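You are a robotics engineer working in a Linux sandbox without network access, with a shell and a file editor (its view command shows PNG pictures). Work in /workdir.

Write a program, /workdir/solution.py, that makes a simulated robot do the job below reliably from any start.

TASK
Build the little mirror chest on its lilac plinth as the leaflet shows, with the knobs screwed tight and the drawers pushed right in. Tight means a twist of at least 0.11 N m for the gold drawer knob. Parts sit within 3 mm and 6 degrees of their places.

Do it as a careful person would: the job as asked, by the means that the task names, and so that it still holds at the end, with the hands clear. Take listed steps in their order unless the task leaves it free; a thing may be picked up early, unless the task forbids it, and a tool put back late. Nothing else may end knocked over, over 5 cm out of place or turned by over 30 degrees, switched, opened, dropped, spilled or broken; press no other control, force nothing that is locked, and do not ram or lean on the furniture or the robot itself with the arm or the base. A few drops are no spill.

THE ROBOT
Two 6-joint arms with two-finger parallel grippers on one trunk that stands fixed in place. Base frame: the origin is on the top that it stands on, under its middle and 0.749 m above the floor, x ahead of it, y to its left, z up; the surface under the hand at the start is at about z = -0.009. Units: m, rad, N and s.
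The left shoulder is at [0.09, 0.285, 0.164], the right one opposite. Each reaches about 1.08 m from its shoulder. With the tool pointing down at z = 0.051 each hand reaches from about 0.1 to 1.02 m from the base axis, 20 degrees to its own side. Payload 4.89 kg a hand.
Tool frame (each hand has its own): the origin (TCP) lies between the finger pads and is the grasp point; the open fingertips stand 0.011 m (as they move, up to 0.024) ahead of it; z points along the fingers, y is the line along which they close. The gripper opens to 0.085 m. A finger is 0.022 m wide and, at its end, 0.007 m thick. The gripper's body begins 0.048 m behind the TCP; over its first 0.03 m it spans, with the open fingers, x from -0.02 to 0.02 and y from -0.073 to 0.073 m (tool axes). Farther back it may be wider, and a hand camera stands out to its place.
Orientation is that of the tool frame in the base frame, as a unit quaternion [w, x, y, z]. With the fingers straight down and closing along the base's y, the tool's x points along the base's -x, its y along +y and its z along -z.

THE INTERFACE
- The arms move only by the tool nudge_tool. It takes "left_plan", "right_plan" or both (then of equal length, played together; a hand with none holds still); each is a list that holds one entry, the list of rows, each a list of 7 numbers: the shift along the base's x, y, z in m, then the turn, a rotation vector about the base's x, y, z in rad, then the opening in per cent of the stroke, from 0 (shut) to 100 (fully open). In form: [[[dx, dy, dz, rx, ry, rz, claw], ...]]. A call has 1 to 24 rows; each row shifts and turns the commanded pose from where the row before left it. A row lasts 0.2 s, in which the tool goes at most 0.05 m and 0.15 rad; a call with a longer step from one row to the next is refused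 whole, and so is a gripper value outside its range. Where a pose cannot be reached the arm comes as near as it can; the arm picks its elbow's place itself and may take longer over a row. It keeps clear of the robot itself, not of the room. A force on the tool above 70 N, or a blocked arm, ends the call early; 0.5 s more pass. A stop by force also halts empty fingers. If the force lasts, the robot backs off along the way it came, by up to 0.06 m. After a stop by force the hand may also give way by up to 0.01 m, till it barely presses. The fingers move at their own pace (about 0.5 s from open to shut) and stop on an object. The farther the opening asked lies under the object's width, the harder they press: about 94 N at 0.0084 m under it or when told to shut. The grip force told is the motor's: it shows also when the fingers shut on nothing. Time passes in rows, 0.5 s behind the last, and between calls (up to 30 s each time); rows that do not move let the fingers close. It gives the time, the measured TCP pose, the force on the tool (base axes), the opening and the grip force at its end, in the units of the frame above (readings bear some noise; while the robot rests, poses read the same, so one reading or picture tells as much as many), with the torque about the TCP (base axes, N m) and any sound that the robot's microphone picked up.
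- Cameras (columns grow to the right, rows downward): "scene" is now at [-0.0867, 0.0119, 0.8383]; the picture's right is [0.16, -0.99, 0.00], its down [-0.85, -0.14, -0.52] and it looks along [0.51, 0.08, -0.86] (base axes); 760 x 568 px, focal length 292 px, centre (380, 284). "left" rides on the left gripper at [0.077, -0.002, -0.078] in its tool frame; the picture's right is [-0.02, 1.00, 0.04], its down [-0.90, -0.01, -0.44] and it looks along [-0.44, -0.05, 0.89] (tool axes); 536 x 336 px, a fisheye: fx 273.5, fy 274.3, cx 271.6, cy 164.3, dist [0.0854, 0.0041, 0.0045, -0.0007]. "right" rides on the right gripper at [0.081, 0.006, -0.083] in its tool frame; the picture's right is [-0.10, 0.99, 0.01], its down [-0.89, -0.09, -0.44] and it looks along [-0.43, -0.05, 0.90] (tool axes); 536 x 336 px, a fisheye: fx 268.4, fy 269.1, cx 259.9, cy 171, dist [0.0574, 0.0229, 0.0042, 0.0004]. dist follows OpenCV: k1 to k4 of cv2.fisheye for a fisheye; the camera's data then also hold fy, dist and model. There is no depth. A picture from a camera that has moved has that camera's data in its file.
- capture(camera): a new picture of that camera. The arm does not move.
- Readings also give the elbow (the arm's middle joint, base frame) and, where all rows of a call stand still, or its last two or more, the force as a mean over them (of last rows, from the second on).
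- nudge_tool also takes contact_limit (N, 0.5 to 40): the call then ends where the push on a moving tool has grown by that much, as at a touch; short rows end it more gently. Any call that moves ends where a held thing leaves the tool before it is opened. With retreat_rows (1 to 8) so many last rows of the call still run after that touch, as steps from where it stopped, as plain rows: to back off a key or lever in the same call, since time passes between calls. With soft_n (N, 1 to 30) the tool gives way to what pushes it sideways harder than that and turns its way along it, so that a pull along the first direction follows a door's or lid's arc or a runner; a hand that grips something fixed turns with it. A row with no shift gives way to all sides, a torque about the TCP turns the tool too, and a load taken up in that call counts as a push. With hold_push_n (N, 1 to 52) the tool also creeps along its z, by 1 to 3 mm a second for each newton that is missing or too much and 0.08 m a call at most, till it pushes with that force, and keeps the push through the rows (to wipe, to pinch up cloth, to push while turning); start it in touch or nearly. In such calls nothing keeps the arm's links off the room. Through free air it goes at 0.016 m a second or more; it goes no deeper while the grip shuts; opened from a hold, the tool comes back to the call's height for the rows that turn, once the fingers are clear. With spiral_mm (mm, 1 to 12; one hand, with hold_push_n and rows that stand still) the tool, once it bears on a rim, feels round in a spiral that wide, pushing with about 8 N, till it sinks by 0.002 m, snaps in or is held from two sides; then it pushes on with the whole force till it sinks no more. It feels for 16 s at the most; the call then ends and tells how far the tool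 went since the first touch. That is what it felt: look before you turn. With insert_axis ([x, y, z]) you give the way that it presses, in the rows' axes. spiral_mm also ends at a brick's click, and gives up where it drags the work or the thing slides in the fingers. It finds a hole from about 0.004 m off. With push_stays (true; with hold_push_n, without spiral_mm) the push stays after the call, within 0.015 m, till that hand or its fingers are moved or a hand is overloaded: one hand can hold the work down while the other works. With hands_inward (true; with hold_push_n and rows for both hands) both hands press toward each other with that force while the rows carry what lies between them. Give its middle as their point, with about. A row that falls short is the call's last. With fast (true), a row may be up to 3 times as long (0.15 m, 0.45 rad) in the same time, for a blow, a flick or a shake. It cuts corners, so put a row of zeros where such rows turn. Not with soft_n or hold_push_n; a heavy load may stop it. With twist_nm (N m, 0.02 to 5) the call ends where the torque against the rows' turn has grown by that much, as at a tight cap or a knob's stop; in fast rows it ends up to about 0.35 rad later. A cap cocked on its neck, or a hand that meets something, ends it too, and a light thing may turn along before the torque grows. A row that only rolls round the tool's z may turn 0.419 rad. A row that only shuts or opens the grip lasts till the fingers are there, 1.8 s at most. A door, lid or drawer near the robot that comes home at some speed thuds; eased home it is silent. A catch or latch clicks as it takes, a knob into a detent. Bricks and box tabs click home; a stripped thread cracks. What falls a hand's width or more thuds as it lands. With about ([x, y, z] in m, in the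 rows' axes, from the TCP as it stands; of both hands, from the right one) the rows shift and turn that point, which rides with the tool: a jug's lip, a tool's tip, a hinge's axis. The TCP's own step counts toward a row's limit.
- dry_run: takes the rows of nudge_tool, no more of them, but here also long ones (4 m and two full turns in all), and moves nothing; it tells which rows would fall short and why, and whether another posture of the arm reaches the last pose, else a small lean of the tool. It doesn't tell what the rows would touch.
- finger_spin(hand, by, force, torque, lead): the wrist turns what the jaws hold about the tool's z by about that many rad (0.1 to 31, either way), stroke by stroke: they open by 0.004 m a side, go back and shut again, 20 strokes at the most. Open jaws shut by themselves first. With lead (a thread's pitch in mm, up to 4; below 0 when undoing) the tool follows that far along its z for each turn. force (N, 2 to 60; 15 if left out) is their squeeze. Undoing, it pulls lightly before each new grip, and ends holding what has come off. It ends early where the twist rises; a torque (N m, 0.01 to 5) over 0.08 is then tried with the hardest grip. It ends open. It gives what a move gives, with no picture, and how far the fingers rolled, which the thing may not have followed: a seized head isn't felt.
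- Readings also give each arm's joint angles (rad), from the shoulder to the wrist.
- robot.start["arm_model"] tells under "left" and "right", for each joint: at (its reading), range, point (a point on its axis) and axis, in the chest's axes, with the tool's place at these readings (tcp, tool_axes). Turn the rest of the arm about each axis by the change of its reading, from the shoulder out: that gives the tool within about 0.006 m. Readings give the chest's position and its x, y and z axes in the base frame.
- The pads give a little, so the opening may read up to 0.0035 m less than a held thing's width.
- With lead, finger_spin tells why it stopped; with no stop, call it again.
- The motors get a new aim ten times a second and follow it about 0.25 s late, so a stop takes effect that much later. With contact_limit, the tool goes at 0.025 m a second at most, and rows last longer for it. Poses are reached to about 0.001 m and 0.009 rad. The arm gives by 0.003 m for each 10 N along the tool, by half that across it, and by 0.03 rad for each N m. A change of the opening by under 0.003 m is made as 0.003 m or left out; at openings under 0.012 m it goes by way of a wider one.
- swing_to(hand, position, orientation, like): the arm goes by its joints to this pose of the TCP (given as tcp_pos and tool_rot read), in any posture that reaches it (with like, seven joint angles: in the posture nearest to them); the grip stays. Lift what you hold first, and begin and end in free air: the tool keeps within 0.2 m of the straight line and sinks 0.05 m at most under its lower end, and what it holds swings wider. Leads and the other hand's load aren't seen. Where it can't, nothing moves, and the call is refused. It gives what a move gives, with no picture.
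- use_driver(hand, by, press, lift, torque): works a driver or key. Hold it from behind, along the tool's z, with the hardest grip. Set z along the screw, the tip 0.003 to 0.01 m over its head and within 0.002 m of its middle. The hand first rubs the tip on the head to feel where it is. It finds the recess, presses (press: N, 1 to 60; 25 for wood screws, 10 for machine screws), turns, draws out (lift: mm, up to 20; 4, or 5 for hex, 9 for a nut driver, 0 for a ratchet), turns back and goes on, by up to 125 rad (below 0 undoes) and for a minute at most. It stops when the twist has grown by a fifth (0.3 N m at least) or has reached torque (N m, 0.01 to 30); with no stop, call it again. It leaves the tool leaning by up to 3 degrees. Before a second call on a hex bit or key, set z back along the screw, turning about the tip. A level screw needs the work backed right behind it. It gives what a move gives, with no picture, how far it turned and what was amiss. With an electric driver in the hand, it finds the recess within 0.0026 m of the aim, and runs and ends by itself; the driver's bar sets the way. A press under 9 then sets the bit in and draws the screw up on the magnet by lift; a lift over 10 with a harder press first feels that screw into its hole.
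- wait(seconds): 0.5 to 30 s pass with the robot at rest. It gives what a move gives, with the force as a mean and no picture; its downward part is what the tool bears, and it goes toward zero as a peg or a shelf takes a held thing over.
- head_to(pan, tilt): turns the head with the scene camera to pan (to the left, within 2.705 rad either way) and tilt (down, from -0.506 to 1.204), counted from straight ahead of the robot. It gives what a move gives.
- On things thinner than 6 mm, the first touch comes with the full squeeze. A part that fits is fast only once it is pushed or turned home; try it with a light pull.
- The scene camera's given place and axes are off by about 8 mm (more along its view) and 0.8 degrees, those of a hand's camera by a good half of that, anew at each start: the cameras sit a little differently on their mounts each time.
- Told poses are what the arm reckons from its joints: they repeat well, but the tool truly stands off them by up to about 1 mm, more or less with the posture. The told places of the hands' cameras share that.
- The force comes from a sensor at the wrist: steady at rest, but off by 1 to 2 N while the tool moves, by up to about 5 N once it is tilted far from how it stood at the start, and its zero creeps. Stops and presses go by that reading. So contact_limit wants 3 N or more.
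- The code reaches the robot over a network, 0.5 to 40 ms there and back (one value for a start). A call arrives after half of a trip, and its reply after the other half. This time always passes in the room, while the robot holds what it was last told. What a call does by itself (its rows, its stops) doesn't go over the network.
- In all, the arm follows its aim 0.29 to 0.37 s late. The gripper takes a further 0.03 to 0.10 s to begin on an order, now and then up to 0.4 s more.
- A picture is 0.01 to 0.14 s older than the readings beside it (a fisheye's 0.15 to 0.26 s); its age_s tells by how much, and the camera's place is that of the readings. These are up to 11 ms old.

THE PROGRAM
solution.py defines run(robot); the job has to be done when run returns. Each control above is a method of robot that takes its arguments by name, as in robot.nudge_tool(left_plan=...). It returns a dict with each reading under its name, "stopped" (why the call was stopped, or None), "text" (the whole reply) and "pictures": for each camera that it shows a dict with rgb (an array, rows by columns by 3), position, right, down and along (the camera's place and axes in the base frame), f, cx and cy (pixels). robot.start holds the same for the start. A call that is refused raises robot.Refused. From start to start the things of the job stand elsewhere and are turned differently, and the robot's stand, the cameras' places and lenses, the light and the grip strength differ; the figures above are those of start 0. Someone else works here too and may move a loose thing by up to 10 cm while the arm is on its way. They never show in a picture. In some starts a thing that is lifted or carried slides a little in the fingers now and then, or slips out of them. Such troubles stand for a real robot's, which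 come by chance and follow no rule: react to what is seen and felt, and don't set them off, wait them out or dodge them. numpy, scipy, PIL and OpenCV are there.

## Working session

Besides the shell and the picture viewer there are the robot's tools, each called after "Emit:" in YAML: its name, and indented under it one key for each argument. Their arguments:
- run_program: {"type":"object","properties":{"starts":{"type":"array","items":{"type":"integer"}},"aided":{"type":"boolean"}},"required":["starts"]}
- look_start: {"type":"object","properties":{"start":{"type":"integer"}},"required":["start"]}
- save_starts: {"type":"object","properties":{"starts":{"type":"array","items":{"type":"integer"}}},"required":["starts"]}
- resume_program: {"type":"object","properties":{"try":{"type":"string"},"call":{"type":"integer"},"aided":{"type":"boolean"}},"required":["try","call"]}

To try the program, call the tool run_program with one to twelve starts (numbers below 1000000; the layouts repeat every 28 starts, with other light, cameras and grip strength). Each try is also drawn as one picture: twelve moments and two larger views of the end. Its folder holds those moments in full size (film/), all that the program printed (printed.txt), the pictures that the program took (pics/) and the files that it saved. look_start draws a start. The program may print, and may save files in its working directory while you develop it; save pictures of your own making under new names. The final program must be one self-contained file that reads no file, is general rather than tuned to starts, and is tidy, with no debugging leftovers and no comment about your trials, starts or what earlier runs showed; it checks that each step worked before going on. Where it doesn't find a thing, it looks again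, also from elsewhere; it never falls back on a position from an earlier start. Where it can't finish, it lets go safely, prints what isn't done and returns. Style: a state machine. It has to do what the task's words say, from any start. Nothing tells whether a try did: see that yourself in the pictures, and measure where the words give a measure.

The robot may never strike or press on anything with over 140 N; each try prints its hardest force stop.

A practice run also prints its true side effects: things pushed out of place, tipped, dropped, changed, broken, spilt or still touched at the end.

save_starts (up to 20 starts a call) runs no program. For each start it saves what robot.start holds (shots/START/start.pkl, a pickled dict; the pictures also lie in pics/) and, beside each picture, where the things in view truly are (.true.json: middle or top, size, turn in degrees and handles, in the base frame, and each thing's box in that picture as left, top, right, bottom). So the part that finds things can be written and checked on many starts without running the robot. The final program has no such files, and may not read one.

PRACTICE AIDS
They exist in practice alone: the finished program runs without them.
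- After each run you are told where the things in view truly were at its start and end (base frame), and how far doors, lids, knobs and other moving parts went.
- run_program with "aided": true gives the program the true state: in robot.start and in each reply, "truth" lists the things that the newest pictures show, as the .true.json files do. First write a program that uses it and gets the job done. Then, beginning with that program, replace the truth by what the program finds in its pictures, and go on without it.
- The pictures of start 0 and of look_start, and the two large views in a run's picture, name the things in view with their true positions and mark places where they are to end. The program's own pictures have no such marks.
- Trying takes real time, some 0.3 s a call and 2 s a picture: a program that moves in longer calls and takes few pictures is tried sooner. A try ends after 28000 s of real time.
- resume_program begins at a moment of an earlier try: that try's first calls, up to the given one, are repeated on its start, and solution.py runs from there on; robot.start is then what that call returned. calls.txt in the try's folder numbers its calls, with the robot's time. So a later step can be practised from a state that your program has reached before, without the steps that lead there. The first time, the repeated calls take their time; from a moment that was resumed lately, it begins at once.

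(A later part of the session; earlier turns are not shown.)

```bash
cd /workdir && cat src/a_poses.py src/b_shapes.py src/c_parts.py
```

```text
"""Build the little mirror chest in the order of its leaflet.

The parts are found by colour and outline and located by fitting their edges in
the pictures of the hand cameras. Grasps and paths are planned against a model
of the desk. A state machine fetches, fits and checks one part after the other.
"""
import contextlib
import copy
import enum
import functools
import heapq
import itertools
from collections import namedtuple

import cv2
import numpy as np
from scipy import ndimage, spatial
from scipy.sparse import csgraph
from scipy.spatial.transform import Rotation

MM = 0.001
DEG = np.pi / 180
EX, EY, EZ = np.eye(3)
SIDES = ("left", "right")
CORNERS = np.array(list(itertools.product((-1, 1), repeat=3)))


class Trouble(Exception):
    """A step did not work out; the state machine decides how to go on."""


# ------------------------------------------------------------------ poses (4 x 4, often stacked)

def norm(v):
    return np.linalg.norm(v, axis=-1)


def dot(a, b):
    return (a * b).sum(-1)


def unit(v):
    v = np.asarray(v, float)
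    return v / np.maximum(norm(v), 1e-12)[..., None]


def heading(angle):
    """The level direction at that angle from the x axis."""
    return np.stack([np.cos(angle), np.sin(angle), np.zeros_like(angle, float)], -1)


def pose(position=(0, 0, 0), axes=np.eye(3)):
    position, axes = np.asarray(position, float), np.asarray(axes, float)
    T = np.zeros(np.broadcast_shapes(position.shape[:-1], axes.shape[:-2]) + (4, 4))
    T[..., :3, :3], T[..., :3, 3], T[..., 3, 3] = axes, position, 1
    return T


def facing(position, y, z):
    """The pose whose z axis is z and whose y axis is as near to y as may be."""
    z = unit(z)
    x = unit(np.cross(y, z))
    return pose(position, np.stack(np.broadcast_arrays(x, np.cross(z, x), z), -1))


def turned(vector, about=(0, 0, 0)):
    """A turn by a rotation vector about a point."""
    axes = Rotation.from_rotvec(vector).as_matrix()
    about = np.asarray(about, float)
    return pose(about - axes @ about, axes)


def moved(step):
    """The pose that a shift and a rotation vector (six numbers) stand for."""
    step = np.asarray(step, float)
    return pose(step[..., :3], Rotation.from_rotvec(step[..., 3:]).as_matrix())


def step_between(a, b):
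    """The shift and the rotation vector, in the outer axes, that lead from pose a to pose b."""
    turn = Rotation.from_matrix(b[..., :3, :3] @ np.swapaxes(a[..., :3, :3], -1, -2))
    return np.concatenate([b[..., :3, 3] - a[..., :3, 3], turn.as_rotvec()], -1)


def apart(a, b):
    """The distance and the angle between two poses."""
    step = step_between(a, b)
    return norm(step[..., :3]), norm(step[..., 3:])


def between(a, b, count):
    """Evenly spaced poses on the straight way from a (left out) to b."""
    steps = np.arange(1, count + 1)[:, None] / count * step_between(a, b)
    return pose(a[:3, 3] + steps[:, :3], moved(steps)[:, :3, :3] @ a[:3, :3])


def scaled(T, scale):
    return pose(T[:3, 3] * scale, T[:3, :3])


def levelled(T, height):
    """The nearest upright pose at that height."""
    return facing((*T[:2, 3], height), T[:3, 1], EZ)


def inverse(T):
    return np.linalg.inv(T)


def apply(T, points):
    if T.ndim == 2:
        return np.asarray(points) @ T[:3, :3].T + T[:3, 3]
    return points @ np.swapaxes(T[:, :3, :3], 1, 2) + T[:, None, :3, 3]


# ------------------------------------------------------------------ shapes

Solid = namedtuple("Solid", "colour low high round")


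def box(colour, x, y, z):
    """A block in mm; each extent is a (from, to) pair or a centred length."""
    low, high = np.array([(-e / 2, e / 2) if np.isscalar(e) else sorted(e) for e in (x, y, z)]).T
    return Solid(colour, low * MM, high * MM, False)


def disc(colour, diameter, z):
    return box(colour, diameter, diameter, z)._replace(round=True)


class Shape:
    """Blocks and upright cylinders, less those of the colour "hole", with points on their
    edges and faces."""

    def __init__(self, solids, spacing=3 * MM, rounding=0.0):
        self.solids, self.rounding = solids, rounding
        self.colours = np.array([solid.colour for solid in solids])
        self.middles = np.array([(solid.low + solid.high) / 2 for solid in solids])
        self.halves = np.array([(solid.high - solid.low) / 2 for solid in solids])
        self.round = np.array([solid.round for solid in solids])
        self.full = self.colours != "hole"
        self.low = (self.middles - self.halves)[self.full].min(0)
        self.high = (self.middles + self.halves)[self.full].max(0)
        self.middle, self.radius = (self.low + self.high) / 2, norm(self.high - self.low) / 2
        if spacing:
            self.sample_edges(spacing)
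            self.sample_faces(1.5 * spacing)
            self.corners = (self.middles[:, None] + self.halves[:, None] * CORNERS)[~self.round].reshape(-1, 3)
            self.cover = np.vstack([self.corners, self.edge_points[::3]])

    def gaps(self, points):
        """The signed distance from each point to each solid."""
        q = np.abs(points[..., None, :] - self.middles)
        if self.round.any():
            q[..., 0] = np.where(self.round, np.hypot(q[..., 0], q[..., 1]), q[..., 0])
            q[..., 1] *= ~self.round
        q -= self.halves
        return norm(np.maximum(q, 0)) + np.minimum(q.max(-1), 0)

    def contains(self, points):
        inside = self.gaps(points) < 0
        return inside[..., self.full].any(-1) & ~inside[..., ~self.full].any(-1)

    def blocks(self, eye, points):
        """Whether the shape lies between the eye and each point."""
        halves = self.halves[self.full]
        start = (eye - self.middles[self.full]) / halves
        ray = (points - eye)[:, None] / halves
        ray[np.abs(ray) < 1e-9] = 1e-9
        near = ((-np.sign(ray) - start) / ray).max(2)
        far = ((np.sign(ray) - start) / ray).min(2)
        if self.round.any():
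            a, b = dot(ray[..., :2], ray[..., :2]), dot(ray[..., :2], start[:, :2])
            square = b * b - a * (dot(start[:, :2], start[:, :2]) - 1)
            root = np.where(self.round[self.full], np.sign(square) * np.abs(square) ** 0.5, np.inf)
            near, far = np.maximum(near, (-b - root) / a), np.minimum(far, (-b + root) / a)
        return ((near < far) & (far > 0) & (near < 1)).any(1)

    def sample_edges(self, spacing):
        """Points on the outer edges, with each edge's direction and its two faces' normals."""
        samples = []
        for middle, half, is_round in zip(self.middles, self.halves, self.round):
            if is_round:
                rays = heading(np.linspace(0, 2 * np.pi, 8 + int(6 * half[0] / spacing))[1:])
                samples += [(middle + half * (ray + end * EZ), ray, EZ)
                            for ray in rays for end in (-1, 1)]
                continue
            for k, (i, j) in itertools.product(range(3), itertools.product((-1, 1), repeat=2)):
                along, u, v = np.roll(np.eye(3), -k, 0)
                count = max(1, round(2 * half[k] / spacing))
                samples += [(middle + half * (share * along + i * u + j * v), u, v)
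                            for share in (np.arange(count) + 0.5) * 2 / count - 1]
        points, u, v = np.moveaxis(np.array(samples), 1, 0)
        around = np.stack([u + v, u - v, -u - v, v - u], 1)
        filled = self.contains(points[:, None] + around * 0.05 * MM)
        keep = (filled.sum(1) == 1) & (self.colour_at(points) != "pink")
        out = -(around * filled[..., None]).sum(1)
        self.edge_points, self.edge_ways = points[keep], np.cross(u, v)[keep]
        self.edge_faces = np.stack([w * dot(w, out)[:, None] for w in (u, v)], 1)[keep]

    def sample_faces(self, spacing):
        """Points just off the outer faces, with their colours."""
        faces = []
        for middle, half, is_round in zip(self.middles, self.halves, self.round):
            counts = np.ceil(2 * half / spacing).astype(int)
            for k, end in itertools.product(range(3), (-1, 1)):
                shares = [(np.arange(n) + 0.5) * 2 / n - 1 for n in counts]
                shares[k] = [end]
                grid = np.array(list(itertools.product(*shares)))
                out = np.tile(end * np.eye(3)[k], (len(grid), 1))
                if is_round:
                    grid[:, :2] = unit(grid[:, :2]) * np.abs(grid[:, :2]).max(1, keepdims=True)
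                    out = out if k == 2 else unit(grid * [1, 1, 0])
                points, lift = middle + half * grid, out * 0.05 * MM
                faces.append((points + lift)[self.contains(points - lift) & ~self.contains(points + lift)])
        self.face_points = np.vstack(faces)
        self.face_colours = self.colour_at(self.face_points)

    def colour_at(self, points):
        return self.colours[self.full][self.gaps(points)[:, self.full].argmin(1)]

    def outline(self, eye):
        """The edges and the cylinders' contours as seen from the eye: points where they appear,
        points just off the surface there, their directions, and the way out across a silhouette."""
        views = dot(self.edge_faces, (eye - self.edge_points)[:, None])
        crease = (views > 0).all(1, keepdims=True)
        shares = unit(np.where(crease, 1, np.abs(views[:, ::-1])))
        out = self.edge_faces.sum(1)
        parts = [(self.edge_points + self.rounding * ((shares - 1)[..., None] * self.edge_faces).sum(1),
                  self.edge_points + out * 0.02 * MM, self.edge_ways, out * ~crease)]
        for middle, half in zip(self.middles[self.round], self.halves[self.round]):
            x, y = (eye - middle)[:2]
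            swing = np.arccos(min(1, half[0] / np.hypot(x, y)))
            out = heading(np.arctan2(y, x) + np.repeat([-swing, swing], 4))
            points = middle + half * (out + np.tile([-0.6, -0.2, 0.2, 0.6], 2)[:, None] * EZ)
            parts.append((points, points + out * 0.02 * MM, np.tile(EZ, (8, 1)), out))
        return map(np.vstack, zip(*parts))


class Thing:
    """A shape at some pose and scale."""

    def __init__(self, shape, where, scale=1.0):
        self.shape, self.pose, self.scale = shape, where, scale

    def at(self, x=0, y=0, z=0):
        """The thing's frame, shifted by mm of its drawing."""
        return self.pose @ pose(np.array([x, y, z]) * MM * self.scale)

    def placed(self, where):
        """A copy of the thing at another pose."""
        other = copy.copy(self)
        other.pose = where
        return other

    def to_world(self, points):
        return apply(self.pose, points * self.scale)

    def to_own(self, points):
        return (points - self.pose[:3, 3]) @ self.pose[:3, :3] / self.scale

    @property
    def middle(self):
        return self.to_world(self.shape.middle)

    def gap(self, points, far):
        """The distance from each point to the thing, or far if it is more than that."""
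        own = self.to_own(points)
        margin = far / self.scale
        near = ((own > self.shape.low - margin) & (own < self.shape.high + margin)).all(-1)
        gap = np.full(near.shape, far)
        if near.any():
            gap[near] = self.shape.gaps(own[near])[:, self.shape.full].min(1) * self.scale
        return np.minimum(gap, far)

    def hides(self, eye, points):
        hidden = norm(np.cross(unit(points - eye), self.middle - eye)) < self.shape.radius * self.scale
        if hidden.any():
            hidden[hidden] = self.shape.blocks(self.to_own(eye), self.to_own(points[hidden]))
        return hidden


def move_all(things, move):
    for thing in things:
        thing.pose = move @ thing.pose


def fingertip(width):
    """How far the fingertips stand ahead of the TCP at that opening."""
    return np.sqrt(0.0575 ** 2 - (width / 2 - 0.0057) ** 2) - 0.033


def finger_solids(width):
    """Both fingers with their links, in the tool frame."""
    y, z = width / 2 / MM, fingertip(width) / MM
    blocks = [(22, y, y + 8, z - 38, z), (22, y + 6, y + 14, z - 38, z - 15),
              (28, y + 2, y + 22, z - 45, z - 28), (40, y + 1, y + 15, z - 58, z - 38),
              (28, y + 15, y + 32, z - 58, z - 39), (40, 0, y + 8, -75, z - 56),
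              (24, y + 18, y / 2 + 52, z - 72, z - 54), (24, 30, y / 4 + 62, -94, z - 70)]
    return [box("black", wide, (side * inner, side * outer), (back, front))
            for wide, inner, outer, back, front in blocks for side in (1, -1)]


HAND_BODY = [disc("black", 80, (-150, -66)), box("black", (36, 96), 36, (-108, -66)),
             box("black", (-62, -36), 36, (-108, -78))]


@functools.lru_cache(maxsize=None)
def hand_model(width_mm):
    """The hand's shape at that opening and points that cover it."""
    shape = Shape(finger_solids(width_mm * MM) + HAND_BODY, 5 * MM)
    points = np.vstack([shape.corners, shape.edge_points, shape.face_points])
    cell = np.where(points[:, 2:] > -0.015, 4.5 * MM, 13 * MM)
    return shape, points[np.unique(np.round(points / cell) * cell, axis=0, return_index=True)[1]]


def hand_points(width, load=None):
    """Points that cover the hand and its load (a thing posed in the tool frame)."""
    points = hand_model(round(width / MM))[1]
    return np.vstack([points, load.to_world(load.shape.cover)]) if load else points


def hand_at(tool, width):
    return Thing(hand_model(round(width / MM))[0], tool)


# ------------------------------------------------------------------ the kit, in mm at scale 1

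WALL_XS, BAY_XS, POST_XS = (-94.5, -31.5, 31.5, 94.5), (-63, 0, 63), (-56, 56)


def slots(z):
    return [box("hole", 197, (33.5, 41.5), z)] + [box("hole", (x - 4, x + 4), (-40.5, 30.5), z) for x in WALL_XS]


PLINTH = Shape([box("lilac", 209.7, 93.7, (3.2, 16)), *slots((9, 16))])
LONG_WALL = Shape([box("white", 196, 7, (0, 57))], rounding=1.3 * MM)
SHORT_WALL = Shape([box("white", 7, 70, (0, 57))], 2 * MM, 1.3 * MM)
TOP = Shape([box("lilac", 209.7, 93.8, (0, 8)), box("lilac", 143.8, (8.1, 31.9), (8, 26)), *slots((0, 4))]
            + [box("hole", (x - 5.45, x + 5.45), (14.55, 25.45), (13, 26)) for x in POST_XS])
DRAWER = Shape([box("wood", 53, (-22, 19), (0, 71)), box("white", 54, 44, (66, 72)),
                disc("steel", 5, (72, 80)), box("hole", 47, (-19, 19), (3, 66))], 2 * MM, 0.4 * MM)
KNOB = Shape([disc("gold", 20.3, (7, 17.8)), disc("gold", 14.7, (0, 7))], 1.5 * MM, 1.5 * MM)
POST = Shape([box("white", 16, 16, (12, 84)), box("hole", (2, 8), 6.2, (12, 84)),
              box("wood", (-6, 1), 7, (84, 91)), box("wood", 10, 10, (0, 12))], 2 * MM, 0.5 * MM)
PANE = Shape([box("mirror", 107, 5, (0, 71))], rounding=0.6 * MM)
RAIL = Shape([box("lilac", 140, 18, (0, 16)), box("pink", 30, 8, (16, 41.6))], rounding=0.5 * MM)

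Kind = namedtuple("Kind", "name shape twins turns grips tips depth short", defaults=[0.0])
Kind.__doc__ = """A sort of part.

twins: the turns after which it is the same; turns: in how many ways round it has the same
outline from above; tips: its points that enter the seat first; depth: how far they go in;
short: how far before its place the hand has to let go.
"""
Grip = namedtuple("Grip", "site width depth tilt cost")
TILTS = (0, 15, -15, 30, -30, 45, -45)


def grips(site, closing, width, depth, tilts=TILTS, flips=(1, -1), pointing=-EZ):
    """Ways to pinch a part at a site, with the fingers reaching that deep past it (all in mm).

    The fingers point as given, turned about the closing line by each of the tilts (degrees).
    """
    return [Grip(facing(np.array(site) * MM, flip * closing, turned(closing * tilt * DEG)[:3, :3] @ pointing),
                 width * MM, depth * MM, tilt * DEG, abs(tilt - tilts[0]) / 15)
            for tilt in tilts for flip in flips]


def twins(shape, *axes, steps=2):
    return [pose()] + [turned(axis * 2 * np.pi * k / steps, shape.middle) for axis in axes for k in range(1, steps)]


def tips(xs, ys):
    return np.array(list(itertools.product(xs, ys, [0]))) * MM


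KINDS = {kind.name: kind for kind in (
    Kind("top", TOP, twins(TOP), 2, grips((0, 20, 26), EY, 24, 15, TILTS[:5]),
         np.vstack([tips(WALL_XS, (-40, 30)), tips((-98, 98), [37.5])]), 4 * MM),
    Kind("long wall", LONG_WALL, twins(LONG_WALL, EX, EY, EZ), 1, grips((0, 0, 57), EY, 7, 28),
         tips((-98, 98), [0]), 7 * MM),
    Kind("short wall", SHORT_WALL, twins(SHORT_WALL, EX, EY, EZ), 1, grips((0, 0, 57), EX, 7, 28),
         tips([0], (-35, 35)), 7 * MM),
    Kind("drawer", DRAWER, twins(DRAWER), 2,
         grips((0, 0, 69), -EX, 54, 16, (45, 35, 55, 25, 65)) + grips((0, 0, 69), EX, 54, 16, TILTS[:3])
         + grips((0, 0, 69), EY, 44, 12, TILTS[:3]),
         tips((-26.5, 26.5), [0]), 74 * MM, 28 * MM),
    Kind("pane", PANE, twins(PANE, EX, EY, EZ), 1, grips((0, 0, 71), EY, 5, 28),
         tips((-53.5, 53.5), [0]), 72 * MM),
    Kind("rail", RAIL, twins(RAIL, EZ), 1, grips((0, 0, 16), EY, 18, 13, TILTS[:5]),
         tips((-58.5, 58.5), [0]), 7 * MM),
    Kind("post", POST, twins(POST), 4, grips((0, 0, 84), EY, 16, 28) + grips((0, 0, 84), EX, 16, 28),
         tips((-5, 5), (-5, 5)), 12 * MM),
    Kind("knob", KNOB, twins(KNOB, EZ, steps=12), 1,
         grips((0, 0, 18), EX, 21, 15.3, (55, 45), [1]) + grips((0, 0, 18), EX, 21, 15, [0], [1]),
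         tips([0], [0]), 8 * MM, 5 * MM))}
DRAWER_PUSHES = grips((0, -14, 72), -EX, 31, 0, (45, 35, 55))


class Part(Thing):
    """A part of the kit."""

    def __init__(self, kind, where, scale):
        super().__init__(kind.shape, where, scale)
        self.kind = kind

    @property
    def twins(self):
        return np.array([scaled(twin, self.scale) for twin in self.kind.twins])

    def tool_for(self, grip):
        """The tool's pose in the part's frame."""
        reach = (grip.depth * self.scale - 11 * MM * abs(np.sin(grip.tilt))) / np.cos(grip.tilt)
        return scaled(grip.site, self.scale) @ pose(EZ * (reach - fingertip(grip.width * self.scale)))


RACKS = {Shape([box("wood", 230, 150, (0, 14))]):
         [("long wall", 0, -54.7)] + [("short wall", x, 27.2) for x in (-84, -28, 28, 84)],
         Shape([box("wood", 250, 50, (0, 14))]): [("pane", 0, 0), ("post", -100, 0), ("post", 100, 0)]}


def full_rack(shape, scale):
    """A rack, followed by the parts that come in it."""
    rack = Thing(shape, pose(), scale)
    return [rack] + [Part(KINDS[name], rack.at(x, y, 5), scale) for name, x, y in RACKS[shape]]


class Place:
    """Where a part belongs, in the plinth's frame. It goes in against its own z axis.

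    A knob's place has that of its drawer as its host.
    """

    def __init__(self, kind, position, y=EY, z=EZ):
        self.kind, self.pose = KINDS[kind], facing(np.array(position) * MM, y, z)
        self.part, self.host, self.fault, self.pushes = None, None, None, 0


class Chest:
    """The plinth and the places on it, in the order of the leaflet."""

    def __init__(self, plinth):
        self.plinth = plinth
        self.places = [Place("long wall", (0, 37.5, 9)),
                       *(Place("short wall", (x, -5, 9)) for x in WALL_XS),
                       Place("top", (0, 0, 62)),
                       *(Place("drawer", (x, 34, 38), EZ, -EY) for x in BAY_XS),
                       *(Place("knob", (x, -38, 38), EZ, -EY) for x in BAY_XS),
                       *(Place("post", (x, 20, 76), -np.sign(x) * EY) for x in POST_XS),
                       Place("pane", (0, 20, 88)),
                       Place("rail", (0, 20, 160))]
        for knob, drawer in zip(self.named("knob"), self.named("drawer")):
            knob.host = drawer

    @property
    def scale(self):
        return self.plinth.scale

    @property
    def things(self):
        return [self.plinth] + [place.part for place in self.places if place.part]

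    @property
    def open(self):
        return [place for place in self.places if not place.part]

    def named(self, name):
        return [place for place in self.places if place.kind.name == name]

    def goal(self, place):
        return self.plinth.pose @ scaled(place.pose, self.scale)

    def standing_out(self, place):
        return (inverse(self.goal(place)) @ place.part.pose)[2, 3]

    def model(self, place):
        """A part as it is to sit in its place."""
        return Part(place.kind, self.goal(place), self.scale)

    def mouths(self, place):
        """The points where a part's tips enter, and the things that these lie on."""
        points = apply(scaled(place.pose, self.scale), (place.kind.tips + EZ * place.kind.depth) * self.scale)
        frames = [pose()] + [scaled(other.pose, self.scale) for other in self.places if other.part]
        things = self.things
        nearest = np.argmin([thing.gap(apply(self.plinth.pose, points), 1.0) for thing in things], 0)
        return (np.array([apply(things[k].pose @ inverse(frames[k]), point) for k, point in zip(nearest, points)]),
                [things[k] for k in set(nearest)])
```

```bash
cd /workdir && cat src/d_arm.py src/e_desk.py
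```

```text
# ------------------------------------------------------------------ the arms

class Linkage:
    """Closed-form kinematics of an arm in its elbow-up posture; the left one is a mirror image."""

    JOINTS = [0, 1, 3, 4, 5, 6]
    RADII = np.array([0.075] * 3 + [0.07] * 2 + [0.055] * 7 + [0.065] * 3 + [0.045] * 8 + [0.055] * 9)
    UPPER, LOWER, WRIST = slice(0, 15), slice(15, 23), slice(23, None)

    def __init__(self, model, chest):
        points = np.array(model["point"])[self.JOINTS]
        axes = np.array(model["axis"])[self.JOINTS]
        self.low, self.high = np.array(model["range"])[self.JOINTS].T
        self.base = points[0] + chest
        self.mirror = np.array([1, np.sign(axes[0, 2]), 1])
        self.shoulder, self.elbow, _, self.offset = (points[1:5] - points[0]) @ axes[1] * self.mirror[1]
        self.upper, self.lower = norm(np.cross(np.diff(points[1:4], axis=0), axes[1]))
        self.wrist = abs((points[5] - points[4]) @ axes[4])
        self.hand = abs((model["tcp"] - points[4]) @ axes[5])

    def solve(self, tools):
        """The joint angles for each tool pose, and how far they keep from limits and singularities."""
        x, z = tools[:, :3, 0] * self.mirror, tools[:, :3, 2] * self.mirror
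        centre = (tools[:, :3, 3] - self.base) * self.mirror - self.hand * z
        aside = np.arcsin(np.clip(self.offset / norm(centre[:, :2]), 0, 1))
        pan = np.arctan2(centre[:, 1], centre[:, 0]) - aside
        out, across = heading(pan), heading(pan + np.pi / 2)
        link = unit(np.cross(z, across))
        end = centre - self.wrist * link
        u, v = dot(end, out), end[:, 2]
        cosine = (u * u + v * v - self.upper ** 2 - self.lower ** 2) / (2 * self.upper * self.lower)
        bend = np.arccos(np.clip(cosine, -1, 1))
        lift = np.arctan2(u, v) - np.arctan2(self.lower * np.sin(bend), self.upper + self.lower * cosine)
        pitch = lift + bend + np.arctan2(link[:, 2], dot(link, out))
        yaw = np.arccos(np.clip(dot(z, across), -1, 1))
        roll = np.arctan2(-dot(x, np.cross(z, link)), -dot(x, link))
        joints = np.stack([pan, lift, bend, pitch, yaw, roll], 1)
        margins = np.c_[joints - self.low, self.high - joints, bend - 0.4, yaw - 0.4, 2.74 - yaw, 0.85 - aside]
        return joints, margins.min(1) - 0.05

    def place(self, joints):
        """The tool pose and the middles of the spheres that cover the arm, for each set of angles."""
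        pan, lift, bend, pitch, yaw, roll = joints.T[..., None]
        out, across = heading(pan[:, 0]), heading(pan[:, 0] + np.pi / 2)
        elbow = self.upper * (np.sin(lift) * out + np.cos(lift) * EZ)
        end = elbow + self.lower * (np.sin(lift + bend) * out + np.cos(lift + bend) * EZ)
        link = np.cos(lift + bend - pitch) * out - np.sin(lift + bend - pitch) * EZ
        z = np.cos(yaw) * across + np.sin(yaw) * np.cross(across, link)
        x = -np.cos(roll) * link - np.sin(roll) * np.cross(z, link)
        knee = end + self.offset * across
        centre = knee + self.wrist * link
        spheres = ([0 * out - height * EZ for height in (0.12, 0.06, 0)]
                   + [share * self.shoulder * across for share in (0.5, 1)]
                   + [self.shoulder * across + k / 8 * elbow for k in range(1, 8)]
                   + [elbow + share * self.shoulder * across for share in (1, 0.5, 0.1)]
                   + [elbow + self.elbow * across + k / 9 * (end - elbow) for k in range(1, 9)]
                   + [end + share * self.offset * across for share in (0, 0.5)]
                   + [knee + share * self.wrist * link for share in (-0.15, 0.4)]
                   + [centre + length * z for length in (-0.015, 0.01, 0.035, 0.06, 0.085)])
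        x, z, tcp = x * self.mirror, z * self.mirror, (centre + self.hand * z) * self.mirror
        tools = pose(tcp + self.base, np.stack([x, np.cross(z, x), z], -1))
        return tools, np.stack(spheres, 1) * self.mirror + self.base

    def spheres(self, tools):
        return self.place(self.solve(np.reshape(tools, (-1, 4, 4)))[0])[1]

    def sweep(self, start, goal):
        """The tool poses, a row apart, on the straight way in joint space from start to goal."""
        (a, b), _ = self.solve(np.array([start, goal]))
        shares = np.linspace(0, 1, 60)
        fine = self.place(a + shares[:, None] * (b - a))[0]
        lengths, angles = apart(fine[:-1], fine[1:])
        rows = np.r_[0, np.cumsum(np.maximum(lengths / Arm.ROW_LENGTH, angles / Arm.ROW_ANGLE))]
        shares = np.interp(np.linspace(0, rows[-1], int(rows[-1]) + 2)[1:-1], rows, shares)
        return np.array([*self.place(a + shares[:, None] * (b - a))[0], goal])


class Link:
    """The robot's controls, with the newest readings kept."""

    def __init__(self, robot):
        self.robot, self.readings = robot, dict(robot.start)

    def call(self, control, **arguments):
        try:
            reply = getattr(self.robot, control)(**arguments)
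        except self.robot.Refused as refusal:
            raise Trouble(f"{control} was refused: {refusal}") from refusal
        self.readings.update(reply)
        return reply


class Arm:
    """One arm with its gripper. The aim is the commanded pose, the tool the measured one.

    The load is the part in the fingers, the hold its pose in the tool frame and the span its width.
    """

    ROW_LENGTH, ROW_ANGLE, ROWS = 0.044, 0.135, 24
    STROKE = 0.0853
    RESOLUTION = np.array([MM] * 3 + [0.5 * DEG] * 3)

    def __init__(self, link, side):
        self.link, self.side = link, side
        self.linkage = Linkage(link.readings["arm_model"][side], link.readings["chest position"])
        self.aim, self.opening = self.tool, self.STROKE
        self.load, self.hold, self.span, self.busy = None, None, 0.0, False

    def reading(self, name):
        return np.array(self.link.readings[f"{self.side}_{name}"], float)

    @property
    def tool(self):
        return pose(self.reading("tcp_pos"), Rotation.from_quat(np.roll(self.reading("tool_rot"), -1)).as_matrix())

    @property
    def force(self):
        return self.reading("wrist_force")

    @property
    def width(self):
        return float(self.reading("grip_width"))

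    @property
    def joints(self):
        return self.reading("joint angles")[Linkage.JOINTS]

    @property
    def spheres(self):
        return self.linkage.place(self.joints[None])[1][0]

    @property
    def hand(self):
        return hand_at(self.tool, self.width)

    @property
    def lost_load(self):
        return bool(self.load) and self.width < self.span - 2.5 * MM

    def play(self, path, **options):
        """Command the poses of the path, one a row. Tells whether the robot stopped early."""
        path = np.array(path)
        claw = float(np.clip(100 * self.opening / self.STROKE, 0, 100))
        stopped = False
        for first in range(0, len(path), self.ROWS):
            poses = np.array([self.aim, *path[first:first + self.ROWS]])
            rows = [[*row, claw] for row in step_between(poses[:-1], poses[1:]).tolist()]
            stopped = bool(self.link.call("nudge_tool", **{f"{self.side}_plan": [rows]}, **options)["stopped"])
            self.aim = self.tool if stopped or "hold_push_n" in options else poses[-1]
            if self.load:
                self.load.pose = self.tool @ self.hold
            if self.lost_load:
                raise Trouble(f"the {self.load.kind.name} slipped out of the fingers")
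            if stopped:
                break
            distance, angle = apart(self.aim, self.tool)
            if distance > 0.025 or angle > 0.1:
                self.aim = self.tool
                raise Trouble(f"the {self.side} arm fell short of its aim")
        return stopped

    def follow(self, path):
        """Go along a path through free air."""
        if self.play(path):
            raise Trouble(f"the {self.side} arm was stopped on its way: {self.link.readings['stopped']}")

    def line(self, start, goal, pace=1.0):
        distance, angle = apart(start, goal)
        return between(start, goal, 1 + int(max(distance / self.ROW_LENGTH, angle / self.ROW_ANGLE) / pace))

    def glide(self, goal, pace=1.0, **options):
        """Go straight to the goal. Tells whether the robot stopped early."""
        return self.play(self.line(self.aim, goal, pace), **options)

    def rest(self, rows=2):
        self.play([self.aim] * rows)

    def nudge(self, step):
        """Shift and turn the tool by six numbers."""
        self.play([pose(step[:3]) @ turned(step[3:], self.aim[:3, 3]) @ self.aim] * 2)

    def settle(self, goal):
        self.arrive(self.line(self.aim, goal))

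    def arrive(self, path):
        """Follow a path through free air, and come as near to its end as the motors' resolution allows."""
        goal = path[-1]
        self.follow([*path, goal])
        for _ in range(2):
            self.aim = self.tool
            error = step_between(self.aim, goal) / self.RESOLUTION
            if np.abs(error).max() < 0.65:
                break
            self.nudge(np.round(error) * self.RESOLUTION)
        self.aim = self.tool

    def back_off(self, distance=0.07):
        """Draw the hand back along its fingers, slowly at first, as far as it is in reach."""
        path = self.aim @ pose(-np.multiply.outer(np.linspace(0, 1, 6)[1:] ** 2 * distance, EZ))
        self.follow(path[self.linkage.solve(path)[1] > 0])
        self.aim = self.tool

    def grip(self, opening):
        self.opening = min(opening, self.STROKE)
        self.rest(1)


# ------------------------------------------------------------------ the desk and the ways across it

CORNER = Shape([box("wall", (-8, 300), 4000, 4000), box("wall", 4000, (-15, 300), 4000)], None)
POLE = Shape([box("grey", (-110, 45), 70, (0, 130)), disc("grey", 120, (-20, 45)), box("grey", (-110, -20), 70, (0, 900))], None)
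BASE_PLATE = Shape([box("grey", 200, 200, (-20, 18))], None)
LEAFLET_LEAN = 30 * DEG


class Desk:
    """What is known to stand on and around the desk, and how the arms get past it."""

    FAR, ABOVE_ALL, LOW_COST = 0.03, 0.106, 50
    POSTURES = ((-0.35, 1.2, 0.9), (-0.35, 0.65, 0.35), (0.05, 0.65, 0.75), (0.03, 0.47, -0.1))
    PARKED = np.array([[pan, *posture, np.pi / 2, 0]
                       for posture in POSTURES for pan in (0, 0.5, 1.1, 1.65, -0.6, -1.1, -1.6)])

    def __init__(self, arms):
        self.arms, self.height, self.things = arms, 0.0, []
        self.fixtures = [Thing(POLE, pose()), *(Thing(BASE_PLATE, pose(arm.linkage.base * [1, 1, 0])) for arm in arms)]
        self.parkings = {arm: arm.linkage.place(self.PARKED[:1])[0] for arm in arms}
        self.chance = np.random.default_rng(0)

    def set_room(self, corner, leaflet):
        self.fixtures[3:] = corner, leaflet
        for arm in self.arms:
            spots = arm.linkage.place(self.PARKED)[0]
            self.parkings[arm] = np.array([spots[0], *spots[1:][self.clearance(arm, spots[1:], Arm.STROKE) > 0.012]])

    def among(self, things):
        """The desk as it would be with just these things on it."""
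        desk = copy.copy(self)
        desk.things = list(things)
        return desk

    def without(self, *things):
        return self.among(thing for thing in self.things if thing not in things)

    def other(self, arm):
        return self.arms[arm is self.arms[0]]

    def clearance(self, arm, tools, width, load=None, beside=None):
        """How far the arm, the hand and its load keep from everything else, for each tool pose.

        load is a thing posed in the tool frame, and beside the other hand (out of the way if left
        out). A pose out of reach counts as -1.
        """
        tools = np.reshape(tools, (-1, 4, 4))
        joints, margins = arm.linkage.solve(tools)
        result = np.full(len(tools), -1.0)
        reached = margins > 0
        if not reached.any():
            return result
        tools, radii = tools[reached], Linkage.RADII
        spheres = arm.linkage.place(joints[reached])[1]
        own = hand_points(width, load)
        points = apply(tools, own)
        gaps = [points[..., 2] - self.height, (spheres[..., 2] - radii - self.height)[:, Linkage.WRIST]]
        other = self.other(arm)
        things = self.without(arm.load, other.load).things + self.fixtures
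        if beside:
            things += [beside, other.load.placed(beside.pose @ other.hold)] if other.load else [beside]
        for thing in things:
            near = thing.gap(tools[:, :3, 3], 1.0) < norm(own).max() + self.FAR
            gap = np.full((len(tools), 1), self.FAR)
            gap[near, 0] = thing.gap(points[near], self.FAR).min(1)
            gaps += [gap, (thing.gap(spheres, 0.11) - radii)[:, 5:]]
        others = other.linkage.spheres(beside.pose) if beside else other.spheres[None, :3]
        few, trunk, wrist, upper = points[:, ::7], slice(0, Linkage.WRIST.start), Linkage.WRIST, Linkage.UPPER
        for a, b, reach in ((few, spheres[:, trunk], 0.015 + radii[trunk]),
                            (few, others, 0.005 + radii[:others.shape[1]]),
                            (spheres, others, 0.01 + radii[:, None] + radii[:others.shape[1]]),
                            (spheres[:, wrist], spheres[:, upper], radii[wrist, None] + radii[upper])):
            gaps.append((norm(a[:, :, None] - b[:, None]) - reach).min(2))
        result[reached] = np.min([gap.min(1) for gap in gaps], 0)
        Desk.last = gaps, things, beside  #!
        return result

    def headroom(self, tools, width, load=None):
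        """How high the hand and its load are above the desk, for one tool pose or several."""
        return apply(tools, hand_points(width, load))[..., 2].min(-1) - self.height

    def lifted(self, tool, extra, width, load=None):
        """The pose, raised if need be till hand and load are that far above all loose things."""
        return pose(EZ * max(0.0, self.ABOVE_ALL + extra - self.headroom(tool, width, load))) @ tool

    def route(self, arm, goal, beside):
        """A clear way for the arm, or None. If it can, it goes straight up, across above all things, and down."""
        width, load = max(arm.width, arm.opening), arm.load and arm.load.placed(arm.hold)
        clearance = functools.partial(self.clearance, arm, width=width, load=load, beside=beside)
        stops = np.array([self.lifted(end @ pose(-EZ * back), extra, width, load) for back in (0, 0.08)
                          for extra in (-1, 0.012, 0.06, 0.135) for end in (arm.aim, goal)])
        count, joints = len(stops), arm.linkage.solve(stops)[0]
        detours = (self.chance.dirichlet([0.4] * 3, 80) @ [*joints[4:6], self.PARKED[0]]
                   + self.chance.normal(size=(80, 6)) * self.chance.uniform(0.05, 0.45, (80, 1)))
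        stops = np.vstack([stops, arm.linkage.place(detours)[0]])
        joints, room, index = arm.linkage.solve(stops)[0], clearance(stops), np.arange(len(stops))
        room[0] = max(room[0], 0)
        straight = (np.maximum(index, index[:, None]) < count) & ((index + index[:, None]) % 2 == 0)
        costs = norm((joints[:, None] - joints) * [2, 2, 2, 1, 1, 1]) + 0.05
        costs[(self.headroom(stops, width, load) < self.ABOVE_ALL)[:, None] & ~straight] += self.LOW_COST
        costs[room < np.where(index < count, np.clip(room[index % 2], 0, 0.008), 0.018)] = np.inf
        costs = np.maximum(costs, costs.T)

        @functools.lru_cache(maxsize=None)
        def leg(a, b):
            """The path from one stop to another, and what it really costs."""
            path = (arm.line if straight[a, b] else arm.linkage.sweep)(stops[a], stops[b])
            if clearance(finer(stops[a], path)).min() < min(room[a], room[b], 0.016) - 0.004:
                return path, np.inf
            high = straight[a, b] or self.headroom(path, width, load).min() >= self.ABOVE_ALL
            return path, costs[a, b] if high else costs[a, b] % self.LOW_COST + self.LOW_COST

        for _ in range(120):
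            before, way = csgraph.dijkstra(costs, indices=0, return_predecessors=True)[1], [1]
            while way[0] > 0:
                way.insert(0, before[way[0]])
            if way[0] < 0:
                break
            dearer = next((pair for pair in zip(way, way[1:]) if leg(*pair)[1] > costs[pair] + 1), None)
            if not dearer:
                return np.vstack([leg(*pair)[0] for pair in zip(way, way[1:])])
            alike = [norm(joints - joints[k]) < 0.5 for k in dearer]
            costs += 0.3 * np.outer(*alike) * ~straight
            costs[dearer] = leg(*dearer)[1]
        return None

    def reach(self, arm, goal):
        """Bring the arm to the goal, with the other one giving way if need be; tells whether it can."""
        other = self.other(arm)
        for spot in [other.aim, *([] if other.busy else self.refuges(arm, [goal, arm.aim])[:4])]:
            path = self.route(arm, goal, hand_at(spot, other.width))
            if path is not None and (spot is other.aim or self.withdraw(other, spot)):
                arm.follow(path)
                return True
        return False

    def travel(self, arm, goal):
        if not (self.reach(arm, goal) or self.reach(arm, self.parkings[arm][0]) and self.reach(arm, goal)):
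            no_way(self, arm, goal)  #!
            raise Trouble(f"the {arm.side} arm has no clear way")

    def withdraw(self, arm, spot):
        """Bring the arm to the spot if there is a clear way; tells whether there is."""
        path = self.route(arm, spot, self.other(arm).hand)
        if path is not None and apart(arm.aim, spot)[0] > 0.01:
            arm.follow(path)
        return path is not None

    def refuges(self, arm, tools):
        """The parkings in which the other arm leaves room for these poses, best first."""
        other, tools = self.other(arm), np.reshape(tools, (-1, 4, 4))
        spots, radii = self.parkings[other], np.r_[Linkage.RADII, 0.09]
        own, others = (np.hstack([linkage.spheres(poses), apply(poses, [-0.06 * EZ])])
                       for linkage, poses in ((arm.linkage, tools), (other.linkage, spots)))
        gaps = (norm(own[None, :, :, None] - others[:, None, None]) - radii - radii[:, None])[..., 3:].min((2, 3))
        order = np.argsort(0.004 * norm(other.linkage.solve(spots)[0] - other.joints) - gaps.clip(max=0.1).mean(1))
        clearance = functools.partial(self.among([]).clearance, arm, tools[0], 0.03)
        return [spots[k] for k in order if gaps[k, 0] > 0.012
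                or gaps[k, 0] > -0.03 and clearance(beside=hand_at(spots[k], other.width)) > 5 * MM]

    def make_way(self, arm, tools):
        """Park the other arm where it is least in the way of these poses."""
        any(self.withdraw(self.other(arm), spot) for spot in self.refuges(arm, tools)[:4])


def finer(start, path):
    return np.vstack([between(a, b, 2) for a, b in zip([start, *path], path)])
```

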